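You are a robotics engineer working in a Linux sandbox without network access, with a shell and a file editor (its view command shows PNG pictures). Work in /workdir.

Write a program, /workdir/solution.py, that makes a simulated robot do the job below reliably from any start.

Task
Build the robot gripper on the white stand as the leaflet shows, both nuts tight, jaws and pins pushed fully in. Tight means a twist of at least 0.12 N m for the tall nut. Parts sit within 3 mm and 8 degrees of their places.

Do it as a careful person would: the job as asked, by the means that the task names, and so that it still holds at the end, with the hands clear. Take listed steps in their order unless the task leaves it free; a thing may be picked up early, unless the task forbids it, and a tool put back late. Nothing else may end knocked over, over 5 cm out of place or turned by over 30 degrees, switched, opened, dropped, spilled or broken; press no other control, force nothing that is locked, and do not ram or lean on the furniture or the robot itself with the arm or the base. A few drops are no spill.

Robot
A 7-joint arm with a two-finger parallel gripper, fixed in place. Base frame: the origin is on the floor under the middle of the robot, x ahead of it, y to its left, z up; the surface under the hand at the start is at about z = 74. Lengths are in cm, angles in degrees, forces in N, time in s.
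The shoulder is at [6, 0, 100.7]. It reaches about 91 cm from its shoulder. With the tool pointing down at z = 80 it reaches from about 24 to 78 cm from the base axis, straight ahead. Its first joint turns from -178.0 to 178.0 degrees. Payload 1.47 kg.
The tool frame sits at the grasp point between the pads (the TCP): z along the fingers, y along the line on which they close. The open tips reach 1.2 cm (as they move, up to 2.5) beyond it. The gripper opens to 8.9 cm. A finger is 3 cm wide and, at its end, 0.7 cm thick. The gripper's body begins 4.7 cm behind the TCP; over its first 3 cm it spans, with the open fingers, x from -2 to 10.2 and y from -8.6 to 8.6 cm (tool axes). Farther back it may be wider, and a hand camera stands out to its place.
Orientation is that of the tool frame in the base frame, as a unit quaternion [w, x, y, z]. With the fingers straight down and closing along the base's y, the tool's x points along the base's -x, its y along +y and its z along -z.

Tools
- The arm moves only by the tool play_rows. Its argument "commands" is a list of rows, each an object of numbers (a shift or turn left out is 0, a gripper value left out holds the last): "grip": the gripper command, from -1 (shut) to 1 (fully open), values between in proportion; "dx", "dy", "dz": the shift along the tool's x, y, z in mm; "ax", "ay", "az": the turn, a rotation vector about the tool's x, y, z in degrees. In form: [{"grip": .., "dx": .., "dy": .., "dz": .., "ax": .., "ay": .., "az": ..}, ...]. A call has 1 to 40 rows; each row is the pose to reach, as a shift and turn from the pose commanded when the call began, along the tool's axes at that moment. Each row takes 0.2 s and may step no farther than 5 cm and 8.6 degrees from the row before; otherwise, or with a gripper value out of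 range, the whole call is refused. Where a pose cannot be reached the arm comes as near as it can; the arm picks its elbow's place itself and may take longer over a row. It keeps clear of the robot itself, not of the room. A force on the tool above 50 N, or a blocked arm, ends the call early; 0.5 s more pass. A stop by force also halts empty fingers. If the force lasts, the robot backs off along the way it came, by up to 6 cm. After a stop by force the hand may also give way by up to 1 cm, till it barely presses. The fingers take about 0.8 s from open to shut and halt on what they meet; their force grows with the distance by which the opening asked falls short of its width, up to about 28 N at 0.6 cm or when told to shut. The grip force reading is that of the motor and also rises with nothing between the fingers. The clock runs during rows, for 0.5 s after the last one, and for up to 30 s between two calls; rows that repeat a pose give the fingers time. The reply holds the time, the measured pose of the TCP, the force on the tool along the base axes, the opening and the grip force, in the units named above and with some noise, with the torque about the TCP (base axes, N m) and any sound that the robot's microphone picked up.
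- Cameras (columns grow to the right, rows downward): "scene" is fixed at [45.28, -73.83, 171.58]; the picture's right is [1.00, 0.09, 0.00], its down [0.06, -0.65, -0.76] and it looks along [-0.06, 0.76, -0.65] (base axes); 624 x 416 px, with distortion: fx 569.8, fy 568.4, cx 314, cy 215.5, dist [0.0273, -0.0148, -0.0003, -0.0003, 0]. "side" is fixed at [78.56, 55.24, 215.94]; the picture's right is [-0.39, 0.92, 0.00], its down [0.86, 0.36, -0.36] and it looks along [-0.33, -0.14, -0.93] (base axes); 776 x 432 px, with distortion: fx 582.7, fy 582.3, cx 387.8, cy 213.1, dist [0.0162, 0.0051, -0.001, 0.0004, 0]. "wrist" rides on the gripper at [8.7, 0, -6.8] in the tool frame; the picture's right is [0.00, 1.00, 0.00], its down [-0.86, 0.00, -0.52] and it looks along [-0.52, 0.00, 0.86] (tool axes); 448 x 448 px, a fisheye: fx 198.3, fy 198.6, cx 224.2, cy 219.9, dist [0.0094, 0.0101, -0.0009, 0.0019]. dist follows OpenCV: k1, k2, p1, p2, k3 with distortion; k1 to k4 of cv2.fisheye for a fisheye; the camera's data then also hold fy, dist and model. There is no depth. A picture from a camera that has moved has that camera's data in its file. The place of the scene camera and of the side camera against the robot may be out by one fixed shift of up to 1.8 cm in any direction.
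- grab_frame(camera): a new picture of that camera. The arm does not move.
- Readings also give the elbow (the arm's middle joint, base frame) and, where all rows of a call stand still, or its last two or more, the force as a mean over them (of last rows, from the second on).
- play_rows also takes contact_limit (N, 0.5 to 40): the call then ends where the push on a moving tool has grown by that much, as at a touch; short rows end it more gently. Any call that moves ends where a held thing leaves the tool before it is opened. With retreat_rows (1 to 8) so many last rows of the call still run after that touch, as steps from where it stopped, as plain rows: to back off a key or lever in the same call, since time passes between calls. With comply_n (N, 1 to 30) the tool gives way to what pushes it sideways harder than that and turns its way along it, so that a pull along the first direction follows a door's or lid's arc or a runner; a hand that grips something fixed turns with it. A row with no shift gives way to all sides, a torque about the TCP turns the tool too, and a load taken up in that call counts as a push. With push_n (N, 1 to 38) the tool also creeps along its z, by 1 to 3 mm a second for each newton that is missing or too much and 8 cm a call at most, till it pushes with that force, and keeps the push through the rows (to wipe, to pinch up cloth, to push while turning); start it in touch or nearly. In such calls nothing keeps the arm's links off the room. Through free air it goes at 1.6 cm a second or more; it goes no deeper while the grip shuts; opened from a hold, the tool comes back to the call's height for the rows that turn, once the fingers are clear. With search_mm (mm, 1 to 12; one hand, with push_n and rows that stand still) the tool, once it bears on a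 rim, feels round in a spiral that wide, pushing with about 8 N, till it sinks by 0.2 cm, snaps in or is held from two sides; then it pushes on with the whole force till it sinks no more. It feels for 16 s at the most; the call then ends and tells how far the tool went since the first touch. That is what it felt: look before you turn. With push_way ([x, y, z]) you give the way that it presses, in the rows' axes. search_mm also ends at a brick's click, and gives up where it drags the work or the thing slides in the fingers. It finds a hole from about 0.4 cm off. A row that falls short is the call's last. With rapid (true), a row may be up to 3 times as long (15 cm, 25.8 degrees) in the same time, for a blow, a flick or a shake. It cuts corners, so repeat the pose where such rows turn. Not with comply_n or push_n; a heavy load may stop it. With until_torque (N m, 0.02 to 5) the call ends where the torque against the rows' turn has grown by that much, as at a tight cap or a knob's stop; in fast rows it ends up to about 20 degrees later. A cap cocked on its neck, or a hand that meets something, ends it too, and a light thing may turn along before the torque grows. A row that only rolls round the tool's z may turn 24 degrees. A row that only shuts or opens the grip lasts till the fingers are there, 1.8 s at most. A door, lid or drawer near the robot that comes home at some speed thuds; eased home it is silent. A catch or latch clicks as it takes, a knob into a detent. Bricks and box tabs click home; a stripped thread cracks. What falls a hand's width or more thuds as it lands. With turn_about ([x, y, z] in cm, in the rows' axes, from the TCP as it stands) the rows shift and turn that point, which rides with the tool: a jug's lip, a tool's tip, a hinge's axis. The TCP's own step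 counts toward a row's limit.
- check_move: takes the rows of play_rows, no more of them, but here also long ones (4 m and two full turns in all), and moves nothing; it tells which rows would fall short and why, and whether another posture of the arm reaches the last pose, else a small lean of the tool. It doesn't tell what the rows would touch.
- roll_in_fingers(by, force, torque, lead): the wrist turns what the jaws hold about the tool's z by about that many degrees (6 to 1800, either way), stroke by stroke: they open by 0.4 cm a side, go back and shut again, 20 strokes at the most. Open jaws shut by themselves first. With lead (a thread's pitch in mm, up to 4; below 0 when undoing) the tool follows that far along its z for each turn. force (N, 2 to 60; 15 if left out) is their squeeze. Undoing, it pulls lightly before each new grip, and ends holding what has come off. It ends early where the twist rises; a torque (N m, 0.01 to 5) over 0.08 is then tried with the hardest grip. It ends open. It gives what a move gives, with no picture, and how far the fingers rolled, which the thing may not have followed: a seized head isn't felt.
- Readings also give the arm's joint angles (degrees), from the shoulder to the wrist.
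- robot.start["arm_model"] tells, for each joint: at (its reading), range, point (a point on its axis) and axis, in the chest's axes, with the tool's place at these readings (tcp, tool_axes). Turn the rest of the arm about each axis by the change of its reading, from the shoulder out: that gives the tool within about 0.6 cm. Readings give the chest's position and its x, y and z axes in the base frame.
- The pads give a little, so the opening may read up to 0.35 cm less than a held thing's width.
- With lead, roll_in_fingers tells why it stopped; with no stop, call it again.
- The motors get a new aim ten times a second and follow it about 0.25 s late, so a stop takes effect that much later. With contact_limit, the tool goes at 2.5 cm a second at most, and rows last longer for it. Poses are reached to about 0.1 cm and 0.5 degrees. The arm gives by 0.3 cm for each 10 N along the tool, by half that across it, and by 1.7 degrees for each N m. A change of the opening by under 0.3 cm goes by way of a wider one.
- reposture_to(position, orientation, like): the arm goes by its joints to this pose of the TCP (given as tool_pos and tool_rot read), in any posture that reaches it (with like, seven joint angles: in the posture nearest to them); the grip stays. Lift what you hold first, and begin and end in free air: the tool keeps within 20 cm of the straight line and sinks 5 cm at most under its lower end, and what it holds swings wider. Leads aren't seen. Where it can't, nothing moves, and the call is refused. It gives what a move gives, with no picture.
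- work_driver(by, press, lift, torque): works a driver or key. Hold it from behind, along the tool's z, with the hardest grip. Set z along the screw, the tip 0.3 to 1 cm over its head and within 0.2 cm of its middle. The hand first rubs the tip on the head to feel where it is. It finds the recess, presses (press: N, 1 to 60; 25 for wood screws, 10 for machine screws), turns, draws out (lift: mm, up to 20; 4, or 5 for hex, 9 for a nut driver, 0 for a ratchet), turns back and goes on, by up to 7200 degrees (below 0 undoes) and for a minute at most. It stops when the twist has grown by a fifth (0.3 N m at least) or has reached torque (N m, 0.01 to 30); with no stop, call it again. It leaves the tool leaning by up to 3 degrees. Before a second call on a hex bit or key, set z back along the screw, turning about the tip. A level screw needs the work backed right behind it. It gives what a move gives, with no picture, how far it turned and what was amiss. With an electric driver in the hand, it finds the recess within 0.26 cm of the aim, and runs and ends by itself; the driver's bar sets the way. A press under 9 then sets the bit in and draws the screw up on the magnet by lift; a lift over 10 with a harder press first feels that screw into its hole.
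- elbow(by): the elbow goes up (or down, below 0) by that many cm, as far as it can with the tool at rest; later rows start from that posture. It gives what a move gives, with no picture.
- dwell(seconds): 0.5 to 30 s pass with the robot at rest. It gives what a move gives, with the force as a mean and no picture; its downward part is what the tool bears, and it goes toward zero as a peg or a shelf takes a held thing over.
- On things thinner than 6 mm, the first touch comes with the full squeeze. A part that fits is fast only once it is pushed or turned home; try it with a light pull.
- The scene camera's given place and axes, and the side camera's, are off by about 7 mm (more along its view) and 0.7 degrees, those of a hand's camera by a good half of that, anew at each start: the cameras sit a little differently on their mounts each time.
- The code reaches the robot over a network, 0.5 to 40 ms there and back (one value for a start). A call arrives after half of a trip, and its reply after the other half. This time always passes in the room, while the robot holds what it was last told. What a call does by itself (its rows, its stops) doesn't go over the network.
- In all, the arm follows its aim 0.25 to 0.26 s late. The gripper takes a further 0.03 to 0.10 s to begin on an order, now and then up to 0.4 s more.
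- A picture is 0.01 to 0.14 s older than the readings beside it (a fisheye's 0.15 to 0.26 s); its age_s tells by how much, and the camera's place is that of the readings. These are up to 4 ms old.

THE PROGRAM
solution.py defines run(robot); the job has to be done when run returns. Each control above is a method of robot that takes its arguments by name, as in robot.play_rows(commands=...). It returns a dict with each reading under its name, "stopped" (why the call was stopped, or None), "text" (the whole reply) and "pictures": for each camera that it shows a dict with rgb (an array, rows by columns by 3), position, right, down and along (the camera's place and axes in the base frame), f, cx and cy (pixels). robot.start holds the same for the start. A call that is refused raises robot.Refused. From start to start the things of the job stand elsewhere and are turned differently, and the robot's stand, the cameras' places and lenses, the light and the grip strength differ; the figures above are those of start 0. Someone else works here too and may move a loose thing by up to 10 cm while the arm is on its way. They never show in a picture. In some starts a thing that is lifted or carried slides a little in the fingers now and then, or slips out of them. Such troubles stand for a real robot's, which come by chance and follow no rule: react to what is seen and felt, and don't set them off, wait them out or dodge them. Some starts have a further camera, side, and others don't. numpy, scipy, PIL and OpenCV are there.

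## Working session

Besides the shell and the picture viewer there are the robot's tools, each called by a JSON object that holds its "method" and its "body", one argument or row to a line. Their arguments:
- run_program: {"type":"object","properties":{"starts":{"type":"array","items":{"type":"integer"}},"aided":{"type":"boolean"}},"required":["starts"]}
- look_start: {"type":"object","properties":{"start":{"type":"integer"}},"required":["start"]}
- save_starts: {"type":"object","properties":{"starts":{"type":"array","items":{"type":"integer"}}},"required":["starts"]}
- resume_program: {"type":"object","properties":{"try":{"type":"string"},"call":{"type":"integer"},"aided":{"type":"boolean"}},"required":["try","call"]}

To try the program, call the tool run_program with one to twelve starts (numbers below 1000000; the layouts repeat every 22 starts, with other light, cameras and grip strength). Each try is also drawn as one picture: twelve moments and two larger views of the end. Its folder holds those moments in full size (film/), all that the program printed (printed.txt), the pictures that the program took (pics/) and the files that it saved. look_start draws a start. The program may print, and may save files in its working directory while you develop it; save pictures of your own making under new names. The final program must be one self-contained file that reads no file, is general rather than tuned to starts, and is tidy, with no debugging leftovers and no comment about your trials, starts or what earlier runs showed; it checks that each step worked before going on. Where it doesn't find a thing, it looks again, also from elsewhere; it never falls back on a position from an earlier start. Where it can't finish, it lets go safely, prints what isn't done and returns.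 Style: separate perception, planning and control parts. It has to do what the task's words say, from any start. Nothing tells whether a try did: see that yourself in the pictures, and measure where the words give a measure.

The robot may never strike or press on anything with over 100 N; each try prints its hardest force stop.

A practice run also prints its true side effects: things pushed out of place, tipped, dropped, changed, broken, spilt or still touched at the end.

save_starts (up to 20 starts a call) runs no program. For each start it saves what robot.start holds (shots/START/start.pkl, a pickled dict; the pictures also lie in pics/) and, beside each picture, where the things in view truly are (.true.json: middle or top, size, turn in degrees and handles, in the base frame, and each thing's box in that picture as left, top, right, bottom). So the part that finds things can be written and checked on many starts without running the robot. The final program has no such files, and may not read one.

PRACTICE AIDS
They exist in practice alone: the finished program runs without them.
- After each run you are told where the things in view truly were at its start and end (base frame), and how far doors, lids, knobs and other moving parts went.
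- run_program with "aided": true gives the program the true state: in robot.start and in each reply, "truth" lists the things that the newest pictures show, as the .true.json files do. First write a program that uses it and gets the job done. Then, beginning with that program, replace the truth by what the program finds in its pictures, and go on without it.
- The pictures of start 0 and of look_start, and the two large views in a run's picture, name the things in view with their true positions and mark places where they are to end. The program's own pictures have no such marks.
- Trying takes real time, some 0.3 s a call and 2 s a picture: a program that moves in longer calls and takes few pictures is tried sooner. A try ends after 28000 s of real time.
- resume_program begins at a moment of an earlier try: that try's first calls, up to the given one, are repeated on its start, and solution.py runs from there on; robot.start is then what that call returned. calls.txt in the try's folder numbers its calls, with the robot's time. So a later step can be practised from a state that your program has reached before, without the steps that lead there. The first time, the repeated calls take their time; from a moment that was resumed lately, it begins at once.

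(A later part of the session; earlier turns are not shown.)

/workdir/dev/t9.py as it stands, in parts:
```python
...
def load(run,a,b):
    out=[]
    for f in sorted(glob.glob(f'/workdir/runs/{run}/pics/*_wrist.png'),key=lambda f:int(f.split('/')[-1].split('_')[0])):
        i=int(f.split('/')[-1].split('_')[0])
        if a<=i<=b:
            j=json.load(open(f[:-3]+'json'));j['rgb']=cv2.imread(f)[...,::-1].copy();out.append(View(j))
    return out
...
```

```bash
cd /workdir && cat src/32_steps.py && cat src/42_eyes.py
```

```text
@dataclass(eq=False)
class Step:
    """One step of the leaflet: a part goes to its seat, which is given in the frame of the part
    that an earlier step has fitted, or else in the stand's."""
    title: str
    kind: str
    seat: np.ndarray
    travel: float                  # from where the part may first touch to where it is let go
    support: str = None
    way: tuple = (0, 0, -1)        # the direction in which it goes in
    push: float = 8.0
    drop: float = 0.0              # how far from its seat it is let go
    rise: float = 0.0              # from how much higher it comes, to clear a ledge
    screwed: bool = False
    tail: tuple = None             # where to push a part that has to be fully in
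    slant: float = 42              # from how far off the vertical the result is best seen

    def seat_in(self, scene):
        return self._base(scene) @ self.seat

    def way_in(self, scene):
        return rotate(self._base(scene), np.array(self.way, float))

    def stand_off(self, scene):
        """The vector from where the part is let go to where its way in begins."""
        return self.rise * Z - (self.travel + STAND_OFF) * self.way_in(scene)

    def misfit(self, part, scene):
        """How far a part is short of its seat, how far beside its way there, and how far turned."""
        seat, way = self.seat_in(scene), self.way_in(scene)
        offset = apply(seat, part.kind.solid.middle) - part.middle
        return (offset @ way, np.linalg.norm(np.cross(offset, way)),
                attitude_difference(part.kind, part.pose, seat))

    def is_seated(self, part, scene):
        short, beside, turned = self.misfit(part, scene)
        return -0.3 < short < (0.7 if self.tail else 0.25) and beside < 0.3 and turned < 8

    def is_near(self, part, scene):
        """Whether a part is, or was when last seen, so near its seat that it may be in it."""
        if part.pose is not None:
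            return self.has_begun(part, scene)
        return (part.last_seen is not None
                and np.linalg.norm((part.last_seen - self.seat_in(scene)[:3, 3])[:2]) < 5)

    def has_begun(self, part, scene):
        """Whether a part is on its way in."""
        short, beside, turned = self.misfit(part, scene)
        return -0.5 < short < self.travel + self.drop - 0.3 and beside < 0.4 and turned < 15

    def poses_on_way(self, scene):
        """The poses that the part goes through, from its seat outward."""
        shorts = np.arange(0, self.travel + self.drop + 0.2, 0.3)
        return shift(-shorts[:, None] * self.way_in(scene)) @ self.seat_in(scene)

    def squared(self, pose, scene):
        """The seat, moved sideways as far as a measured pose is, and on the studs also turned so."""
        kind, seat = KINDS[self.kind], self.seat_in(scene)
        pose = min(equivalents(kind, pose), key=lambda pose: separation(pose, seat)[1])
        yaw = rotation_vector(pose @ inverse(seat)) * Z * (self.support is None)
        middle = apply(seat, kind.solid.middle)
        return (shift((apply(pose, kind.solid.middle) - middle) * (1, 1, 0))
                @ turn_about(middle, yaw) @ seat)

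    def stack(self, scene):
        """The titles of this step and of the finished ones whose parts ride on its part."""
        return [self.title] + [title for step in STEPS
                               if step.support == self.title and step.title in scene.fitted
                               for title in step.stack(scene)]

    def slide(self, scene, inward):
        """Takes account of the fitted part having slid along its way, with what rides on it."""
        move = shift(inward * self.way_in(scene))
        for title in self.stack(scene):
            scene.fitted[title].pose = move @ scene.fitted[title].pose

    def _base(self, scene):
        return scene.fitted[self.support].pose if self.support else scene.stand


HALF_TURN = turn(180 * Z)
JAW_SEAT, PIN_SEAT = shift(2.3, 0, 0.67), shift(0, 1.45, 0.85) @ turn(90 * X)
JAW_TAIL, PIN_TAIL = (1.7, 0, 1.95), (0, 0, 4.1)
STEPS = (
    Step("adapter plate", "adapter", shift(0, 0, 0), 6.95),
    Step("gasket", "gasket", shift(0, 0, 1.1), 5.15, push=0, drop=0.7),
    Step("housing", "housing", shift(0, 0, 1.31), 5.65),
    Step("sensor", "sensor", shift(BOSS) @ shift(0, 0, 0.45), 1.72, "housing"),
    Step("spring", "spring", shift(0, 0, 0.6), 0.7, "housing", push=0, drop=2.3, slant=18),
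    Step("piston", "piston", shift(0, 0, 2.2), 1.4, "housing", push=4, slant=25),
    Step("jaw guide", "guide", shift(0, 0, 4.94), 2.0),
    Step("front nut", "nut", shift(STUDS[0]) @ shift(0, 0, 5.6), 0.7, drop=0.65, screwed=True),
    Step("back nut", "nut", shift(STUDS[1]) @ shift(0, 0, 5.6), 0.7, drop=0.65, screwed=True),
    Step("right jaw", "jaw", JAW_SEAT, 3.7, "jaw guide", (-1, 0, 0), 14, rise=0.6, tail=JAW_TAIL),
    Step("left jaw", "jaw", HALF_TURN @ JAW_SEAT, 3.7, "jaw guide", (1, 0, 0), 14, rise=0.6, tail=JAW_TAIL),
    Step("right finger", "finger", shift(0, 0, 2.25), 1.75, "right jaw", push=12),
    Step("left finger", "finger", shift(0, 0, 2.25), 1.75, "left jaw", push=12),
    Step("right pin", "pin", PIN_SEAT, 2.5, "right finger", (0, 1, 0), 14, tail=PIN_TAIL),
    Step("left pin", "pin", HALF_TURN @ PIN_SEAT, 2.5, "left finger", (0, -1, 0), 14, tail=PIN_TAIL),
    Step("right pad", "pad", shift(-0.45, 0, 4.6), 1.7, "right finger", push=14),
    Step("left pad", "pad", shift(-0.45, 0, 4.6), 1.7, "left finger", push=14))

STAND_OFF = 2.0
EASY_COST = 4.5
REGRASP_COST = 2.0
RELEASE_HEIGHTS = (0, 0.4, 0.8)


def pushing_pose(kinematics, point, way):
    """The pose in which the edge of the shut fingers, moving along a level way, touches a point."""
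    tool = frame(np.cross(Z, way), -Z, point - 1.55 * way + (tip_reach(0) - 0.4) * Z)
    tools = np.array([tool, tool @ HALF_TURN])
    return tools[kinematics.postures(tools)[1].argmin()]


@dataclass
class Move:
    """What to do next: a part's transfer, to its seat or only to a better place on the table."""
    part: Part
    transfer: Transfer
    final: bool = False
    rolled: bool = False      # whether the part is rolled along instead of carried


class Planner:
    """Chooses the moves that bring the parts to their seats."""

    def __init__(self, kinematics, scene):
        self.kinematics, self.scene = kinematics, scene

    def part_for(self, step):
        """The part to use for a step: of two alike, the one nearer to the seat."""
        seat = step.seat_in(self.scene)[:3, 3]
        parts = [part for part in self.scene.parts
                 if part.kind.name == step.kind and part not in self.scene.fitted.values()]
        return min(parts, key=lambda part: -1 if part.pose is None else np.linalg.norm(part.middle - seat))

    def next_move(self, step, part):
        """The move that brings a step's part to its seat, or else one that prepares for that."""
        seat_pose = step.seat_in(self.scene)
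        if step.has_begun(part, self.scene):
            transfer = plan_transfer(self._source(part), self._seat(step, part))
            return transfer and Move(part, self._without_turning(part, transfer), True)
        for other in self._in_the_way(part, part.pose, 5 * Z) + self._in_the_way(
                part, seat_pose, -(step.travel + step.drop + 1) * step.way_in(self.scene)):
            if transfer := self.set_aside(other):
                return Move(other, transfer)
        source, seat = self._source(part), self._seat(step, part)
        direct = plan_transfer(source, seat)
        if direct and direct.cost < EASY_COST:
            return Move(part, direct, True)
        if transfer := self._set_ready(part, source, seat, direct.cost if direct else np.inf):
            return Move(part, transfer)
        if direct:
            return Move(part, direct, True)
        if transfer := self._tip_up(part, source, seat) or self._turn_over(part, source, seat):
            return Move(part, transfer)

        def nearness(other):
            return min(np.linalg.norm(other.middle - place) for place in (part.middle, seat_pose[:3, 3]))

        for other in sorted(self.scene.loose(), key=nearness):
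            if other is not part and nearness(other) < 6 + other.kind.solid.reach:
                if transfer := self.set_aside(other):
                    return Move(other, transfer)
        if transfers := list(islice(self._to_free_spots(part, source, part.kind.rests), 6)):
            return Move(part, transfers[CHANCE.integers(len(transfers))])
        can_roll = part.kind.symmetry == ROUND and abs(part.pose[2, 2]) < 0.5
        if can_roll and (transfer := plan_rolling(self.kinematics, self.scene, part)):
            return Move(part, transfer, rolled=True)
        return None

    def set_aside(self, part):
        """A transfer to a free spot that leaves the part as nearly upright as one grasp can."""
        return next(self._to_free_spots(part, self._source(part), part.kind.rests), None)

    def put_back(self, part, tool, in_hand, width):
        """A hold with which the part in the hand can be left on a free spot."""
        choices = inverse(in_hand)[None], np.array([width]), np.zeros(1)
        places = self._free_poses(part, tool[:3, 3], (*part.kind.rests, -in_hand[2, :3]))
        holds = (self._site(part, shift(height * Z) @ poses, choices=choices).hold(0)
                 for poses, height in product(places, RELEASE_HEIGHTS))
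        return next(filter(None, holds), None)

    def will_be_walled_in(self, part):
        """Whether a part lies so near the stand that the growing gripper will hinder its taking."""
        if np.linalg.norm((part.middle - self.scene.stand[:3, 3])[:2]) > 10 + part.kind.solid.reach:
            return False
        later = Scene(self.scene.stand, self.scene.leaflet, [part])
        planner = Planner(self.kinematics, later)
        now = planner.set_aside(part)
        last = max(index for index, step in enumerate(STEPS) if step.kind == part.kind.name)
        for step in STEPS[:last]:
            later.fitted[step.title] = Part(KINDS[step.kind], step.seat_in(later))
            later.parts.append(later.fitted[step.title])
        then = planner.set_aside(part)
        return now is not None and (then is None or then.cost > now.cost + 1)

    def _site(self, part, poses, **options):
        return Site(self.kinematics, Obstacles(self.scene, part), part.kind, poses, **options)

    def _source(self, part):
        return self._site(part, equivalents(part.kind, part.pose), misses=part.misses)

    def _seat(self, step, part):
        way = step.way_in(self.scene)
        poses = equivalents(part.kind, shift(-step.drop * way) @ step.seat_in(self.scene))
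        site = self._site(part, poses, way=step.stand_off(self.scene),
                          steepest=1 if step.screwed else STEEPEST_LEAN)
        if step.screwed:
            site.costs[np.abs(site.grasps[:, 0, 3]) > 0.01] = np.inf
        return site

    @staticmethod
    def _without_turning(part, transfer):
        """The transfer with the part taken from the same side as it is left."""
        leave = transfer.leave
        pose = shift(part.middle - apply(leave.part, part.kind.solid.middle)) @ leave.part
        return replace(transfer, take=replace(leave, part=pose, tool=pose @ inverse(leave.part) @ leave.tool))

    def _free_poses(self, part, origin, rests):
        spots = list(free_spots(self.kinematics, self.scene, part, origin, 3))
        return [resting_poses(part.kind, rest, spot, self.scene.stand)
                for rest, spot in product(rests, spots)]

    def _to_free_spots(self, part, source, rests, limit=np.inf):
        """Transfers that leave a part on a free spot, each in a clearly different way."""
        for poses in self._free_poses(part, part.middle, rests) if source.is_open() else ():
            while len(poses) and (transfer := self._to_poses(part, source, poses, limit)):
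                yield transfer
                poses = poses[[attitude_difference(part.kind, pose, transfer.leave.part) > 70
                               for pose in poses]]

    def _to_poses(self, part, source, poses, limit):
        """A transfer to one of some poses or, if that allows a much better grasp, to just over it."""
        best = None
        for height in RELEASE_HEIGHTS:
            best = plan_transfer(source, self._site(part, shift(height * Z) @ poses), limit) or best
            limit = min(limit, best.cost if best else np.inf) - 1.2
            if limit < 3:
                break
        return best

    def _after(self, part, transfer):
        return self._site(part, equivalents(part.kind, settled(part.kind, transfer.leave.part, self.scene)))

    def _set_ready(self, part, source, seat, limit=np.inf, lean=(0, 0, 0)):
        """A transfer to a free spot from where the part goes to its seat well under a cost limit."""
        up = rotate(turn(lean), part.kind.rests[0])
        transfers = self._to_free_spots(part, source, [up], limit + 1)
        return next((transfer for transfer in islice(transfers, 6)
                     if plan_transfer(self._after(part, transfer), seat, limit - REGRASP_COST)), None)

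    def _tip_up(self, part, source, seat):
        """The same where the hand cannot turn the part all the way: it is left to fall on its foot."""
        lean = part.kind.steadiness * unit(swing(Z, part.pose[2, :3]))
        return self._set_ready(part, source, seat, lean=lean) if part.kind.steadiness else None

    def _turn_over(self, part, source, seat):
        """A transfer to a free spot from where one more sets the part ready."""
        transfers = self._to_free_spots(part, source, part.kind.rests)
        return next((transfer for transfer in islice(transfers, 18 if seat.is_open() else 0)
                     if self._set_ready(part, self._after(part, transfer), seat)), None)

    def _in_the_way(self, part, pose, way):
        """The loose parts that this one would upset if it moved from a pose along a way."""
        points = apply(pose, part.kind.solid.points[:300]) + np.linspace(0.1, 1, 10)[:, None, None] * way
        return [other for other in self.scene.loose() if other is not part
                and np.linalg.norm((other.middle - pose[:3, 3])[:2]) < 14
                and other.kind.solid.distance(apply(inverse(other.pose), points)).min() < -0.08]
class Eyes:
    """Takes the hand's camera about and keeps the scene up to date."""

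    def __init__(self, hand):
        self.hand, self.arm, self.kinematics, self.scene = hand, hand.arm, hand.kinematics, hand.scene
        self.ruled_out = {kind: [] for kind in KINDS.values()}      # places of false sightings

    def look_from(self, poses):
        views = []
        for pose in poses:
            try:
                self.hand.fly_to(pose, OPEN_GAP)
            except Mishap as mishap:
                note("noview", str(mishap))
                if self.arm.bumped:
                    raise
                continue
            views.append(self.arm.picture())
        if len(views) < 2:
            raise Mishap("the place is out of the camera's reach")
        return views

    def look_at(self, point, **options):
        poses = viewpoints(self.kinematics, Obstacles(self.scene), point, **options)
        return self.look_from(poses[::-1] if self.arm.joints[6] > 0 else poses)

    def survey(self):
        """Measures the stand and the camera's mount, and finds the leaflet and the parts."""
        scene = self.scene
        wide = self.look_from(survey_poses(self.kinematics, scene.stand))
        scene.stand, _ = measure_bench(find_stand_roughly(wide)[0], np.eye(4), wide)
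        self.arm.grey = mat_grey(wide, scene.stand)
        for view in wide:
            view.grey = self.arm.grey
        scene.leaflet = find_leaflet(wide, scene.stand)
        close = [view for slant in (12, 46)
                 for view in self.look_at(apply(scene.stand, 2 * Z), slant=slant, count=4, distance=19)]
        fit, error = measure_stand(scene.stand, wide, close)
        note("stand", fit.edges, fit.colour, fit.shown, error[:3, 3], fit.pose[2, 3])
        if fit.edges < LEAST_STAND:
            raise Mishap("the stand does not show clearly")
        scene.stand, self.arm.camera_error = shift(0, 0, 0.05) @ levelled(fit.pose), error
        scene.leaflet = find_leaflet(wide, scene.stand)
        self.spot_missing(wide + close[4:])
        return True

    def spot_missing(self, views, parts=None):
        for part in parts or self.scene.parts:
            if part.pose is None and (fit := spot(part.kind, views, self.scene, self.ruled_out[part.kind])):
                part.pose = fit.pose
                note("spot", part.kind.name, fit.edges, fit.colour, things=[(part.kind.name, fit.pose)])

    def seek(self, part):
        """Looks for a missing part round its last known place, and then all over the table."""
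        if part.last_seen is not None:
            place, part.last_seen = np.r_[part.last_seen[:2], TABLE_Z + 1], None
            self.spot_missing(self.look_at(place, count=4, distance=25), [part])
        if part.pose is None:
            offset = shift(*CHANCE.uniform(-5, 5, 2), CHANCE.uniform(-3, 0))
            views = self.look_from(survey_poses(self.kinematics, self.scene.stand @ offset))
            note("resurvey", views=views)
            self.spot_missing(views)
            if part.pose is None:
                self.ruled_out[part.kind].clear()
                for other in self.scene.loose():
                    other.lose()
                self.spot_missing(views)
        if part.pose is None:
            raise Mishap(f"the {part.kind.name} is nowhere to be seen")

    def review(self, views, point, *trusted):
        """Follows up the loose parts round a point that are no longer where they were. Returns
        whether there were any."""
        moved = []
        for part in self.scene.loose():
            if part not in trusted and np.linalg.norm((part.middle - point)[:2]) < 16:
                if chosen := best_views(views, part.middle, 2):
                    finder = Finder(part.kind, chosen, self.scene, part)
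                    fit = finder.evidence(part.pose)
                    if fit.quality < 0.3: note("review", part.kind.name, fit.edges, fit.colour, fit.shown, things=[(part.kind.name, part.pose)])
                    if fit.shown > 0.6 and fit.quality < ABSENT_QUALITY:
                        moved.append(part)
        for part in moved:
            part.lose()
        if moved:
            self.spot_missing(views, moved)
        return bool(moved)

    def locate(self, part):
        """Measures a loose part's pose from near by. One that keeps showing unclearly, and is
        found nowhere else, is accepted in the end."""
        if part.pose is None:
            self.seek(part)
        kind, place = part.kind, apply(part.pose, part.kind.mark)
        try:
            views = self.look_at(part.middle, count=4 if part.doubts else 3)
        except Mishap:
            self.rule_out(part)
            raise
        self.review(views, place, part)
        finder = Finder(kind, views, self.scene, part)
        fit = finder.search(place, 0.5, usual_lean(kind), [part.pose])
        if fit.edges < SURE_EDGES * kind.crispness and fit.colour > -0.5:
            note("unsure", part.kind.name, fit.edges, fit.colour, things=[(part.kind.name, fit.pose)])
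            fit = finder.search(place, 1.3, 60, [fit.pose])
        note("locate", part.kind.name, fit.edges, fit.colour, *separation(fit.pose, part.pose), views=views, things=[(part.kind.name, fit.pose)])
        if fit.quality < LEAST_QUALITY or fit.edges < (LEAST_EDGES - 0.05 * part.doubts) * kind.crispness:
            part.doubts += fit.quality > LEAST_QUALITY
            self.rule_out(part)
            self.spot_missing(views, [part])
            raise Mishap(f"the {kind.name} is not where it was seen")
        part.pose = fit.pose
        self.ruled_out[kind].clear()

    def rule_out(self, part):
        """Takes a part's sighting for a false one, so that it is sought elsewhere."""
        self.ruled_out[part.kind].append(apply(part.pose, part.kind.mark))
        part.lose()

    def confirm(self, part):
        """Makes sure with one more picture that a part still lies where it was measured."""
        view = self.arm.picture()
        fit = Finder(part.kind, [view], self.scene, part).evidence(part.pose)
        note("before", fit.edges, fit.colour, fit.shown, views=[view], things=[(part.kind.name, part.pose)])
        least = (0.33 - 0.06 * part.doubts) * part.kind.crispness
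        if fit.shown > 0.5 and max(fit.edges, fit.quality) < least:
            part.doubts += fit.quality > ABSENT_QUALITY
            raise Mishap(f"the {part.kind.name} has been moved")

    def follow_held(self):
        """Looks whether the held part has slid in the fingers, and allows for that."""
        hand, view = self.hand, self.arm.picture()
        pose = slide_in_fingers(hand.held.kind, self.arm.measured @ hand.in_hand, view, self.scene)
        note("ready", self.arm.gap, views=[view], things=[(hand.held.kind.name, self.arm.measured @ hand.in_hand)])
        if pose is not None:
            note("slid", *separation(pose, self.arm.measured @ hand.in_hand), things=[(hand.held.kind.name, pose)])
            hand.in_hand = inverse(self.arm.measured) @ pose
        if hand.width - self.arm.gap > 0.4:
            raise Mishap("the part has slid too far in the fingers")

    def inspect(self, step, part):
        """Finds a part at its seat or on its way there; if it is not there, it counts as missing."""
        scene, solid = self.scene, part.kind.solid
        middle = apply(step.seat_in(scene), solid.middle)
        views = self.look_at(middle, slant=step.slant)
        part.pose = None
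        self.follow_fitted(views)
        finder, seat = Finder(part.kind, views, scene), step.seat_in(scene)
        guess = max(finder.fits(step.poses_on_way(scene)), key=lambda fit: fit.score).pose
        fit = max((finder.evidence(refine(solid, pose, views, hidden_by=finder.others))
                   for pose in (seat, guess)), key=lambda fit: fit.score)
        part.pose = fit.pose
        note("check", fit.edges, fit.colour, fit.shown, np.array(step.misfit(part, scene)), views=views, things=[(step.kind, fit.pose)])
        if presence(part.kind, fit) < ABSENT_QUALITY or fit.edges < ABSENT_EDGES:
            part.lose()
        self.review(views, middle, part)

    def follow_fitted(self, views):
        """Measures anew the fitted parts that can slide, and those on which others are to sit."""
        scene = self.scene
        needed = {step.support for step in STEPS if step.title not in scene.fitted}
        for step in STEPS:
            part = scene.fitted.get(step.title)
            if part and step.tail:
                self._follow_slide(step, views)
            elif part and step.title in needed and not step.support:
                pose = refine(part.kind.solid, part.pose, views, (2, 2, 1.5), LEVEL_ONLY, scene.things(part))
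                note("support", step.title, (inverse(part.pose) @ pose)[:3, 3], rotation_vector(inverse(part.pose) @ pose)[2], things=[(step.kind, pose)])
                part.pose = pose

    def _follow_slide(self, step, views):
        """Finds how far out a jaw or a pin stands, and moves what rides on it along."""
        scene = self.scene
        stack = [scene.fitted[title] for title in step.stack(scene)]
        inward = step.misfit(stack[0], scene)[0] - np.arange(-0.25, 2.0, 0.05)
        moves = shift(inward[:, None] * step.way_in(scene))
        merits = -0.03 * np.abs(inward)
        for part in stack:
            fits = Finder(part.kind, views, scene, *stack).fits(moves @ part.pose)
            merits += np.array([presence(part.kind, fit) for fit in fits]) / len(stack)
        step.slide(scene, inward[merits.argmax()])
        note("slide", step.title, step.misfit(stack[0], scene)[0], merits.max(), things=[(step.kind, stack[0].pose)])

    def audit(self):
        """A last look at the gripper. Steps whose parts are not in place count as not done."""
        scene = self.scene
        views = self.look_at(scene.fitted["jaw guide"].middle + 3 * Z, slant=45, count=4, distance=18)
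        self.follow_fitted(views)
        for step in STEPS:
            part = scene.fitted.get(step.title)
            if part and step.kind in ("pin", "pad"):
                fit = Finder(part.kind, views, scene, part).evidence(part.pose)
                note("audit", step.title, fit.edges, fit.colour, fit.shown, np.array(step.misfit(part, scene)), views=views[:4 * (step is STEPS[-1])], things=[(step.kind, part.pose)])
                if fit.quality < ABSENT_QUALITY:
                    for title in step.stack(scene):
                        scene.fitted.pop(title).lose()
        return True
```

```bash
cd /workdir && python - <<'E'
import json,numpy as np
from PIL import Image, ImageDraw
ns=[617,620,624,630,639,642,645,648,652]
W=Image.new('RGB',(448*3,448*3))
for i,n in enumerate(ns):
    j=json.load(open(f'runs/038_start4017/pics/{n}_wrist.json'))
    print(n,np.round(j['position'],1),np.round(j['along'],2))
    im=Image.open(f'runs/038_start4017/pics/{n}_wrist.png').convert('RGB')
    ImageDraw.Draw(im).text((4,4),str(n),fill=(255,255,0))
    W.paste(im,(448*(i%3),448*(i//3)))
W.save('pics/v.png')
E
```

```text
617 [36.2 24.4 90.7] [-0.45  0.26 -0.85]
620 [30.5 38.1 90.7] [-0.13 -0.5  -0.85]
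624 [18.8 29.1 90.7] [ 0.52  0.   -0.86]
630 [33.1 36.3 87.7] [-0.3  -0.42 -0.85]
639 [14.7 33.4 96.4] [ 0.45  0.26 -0.86]
642 [16.7 49.1 96.4] [ 0.36 -0.36 -0.86]
645 [38.8 39.9 96.4] [-0.52  0.   -0.86]
648 [29.2 27.5 96.4] [-0.13  0.5  -0.86]
652 [ 6.2 46.9 90.3] [-0.36  0.37 -0.86]
```

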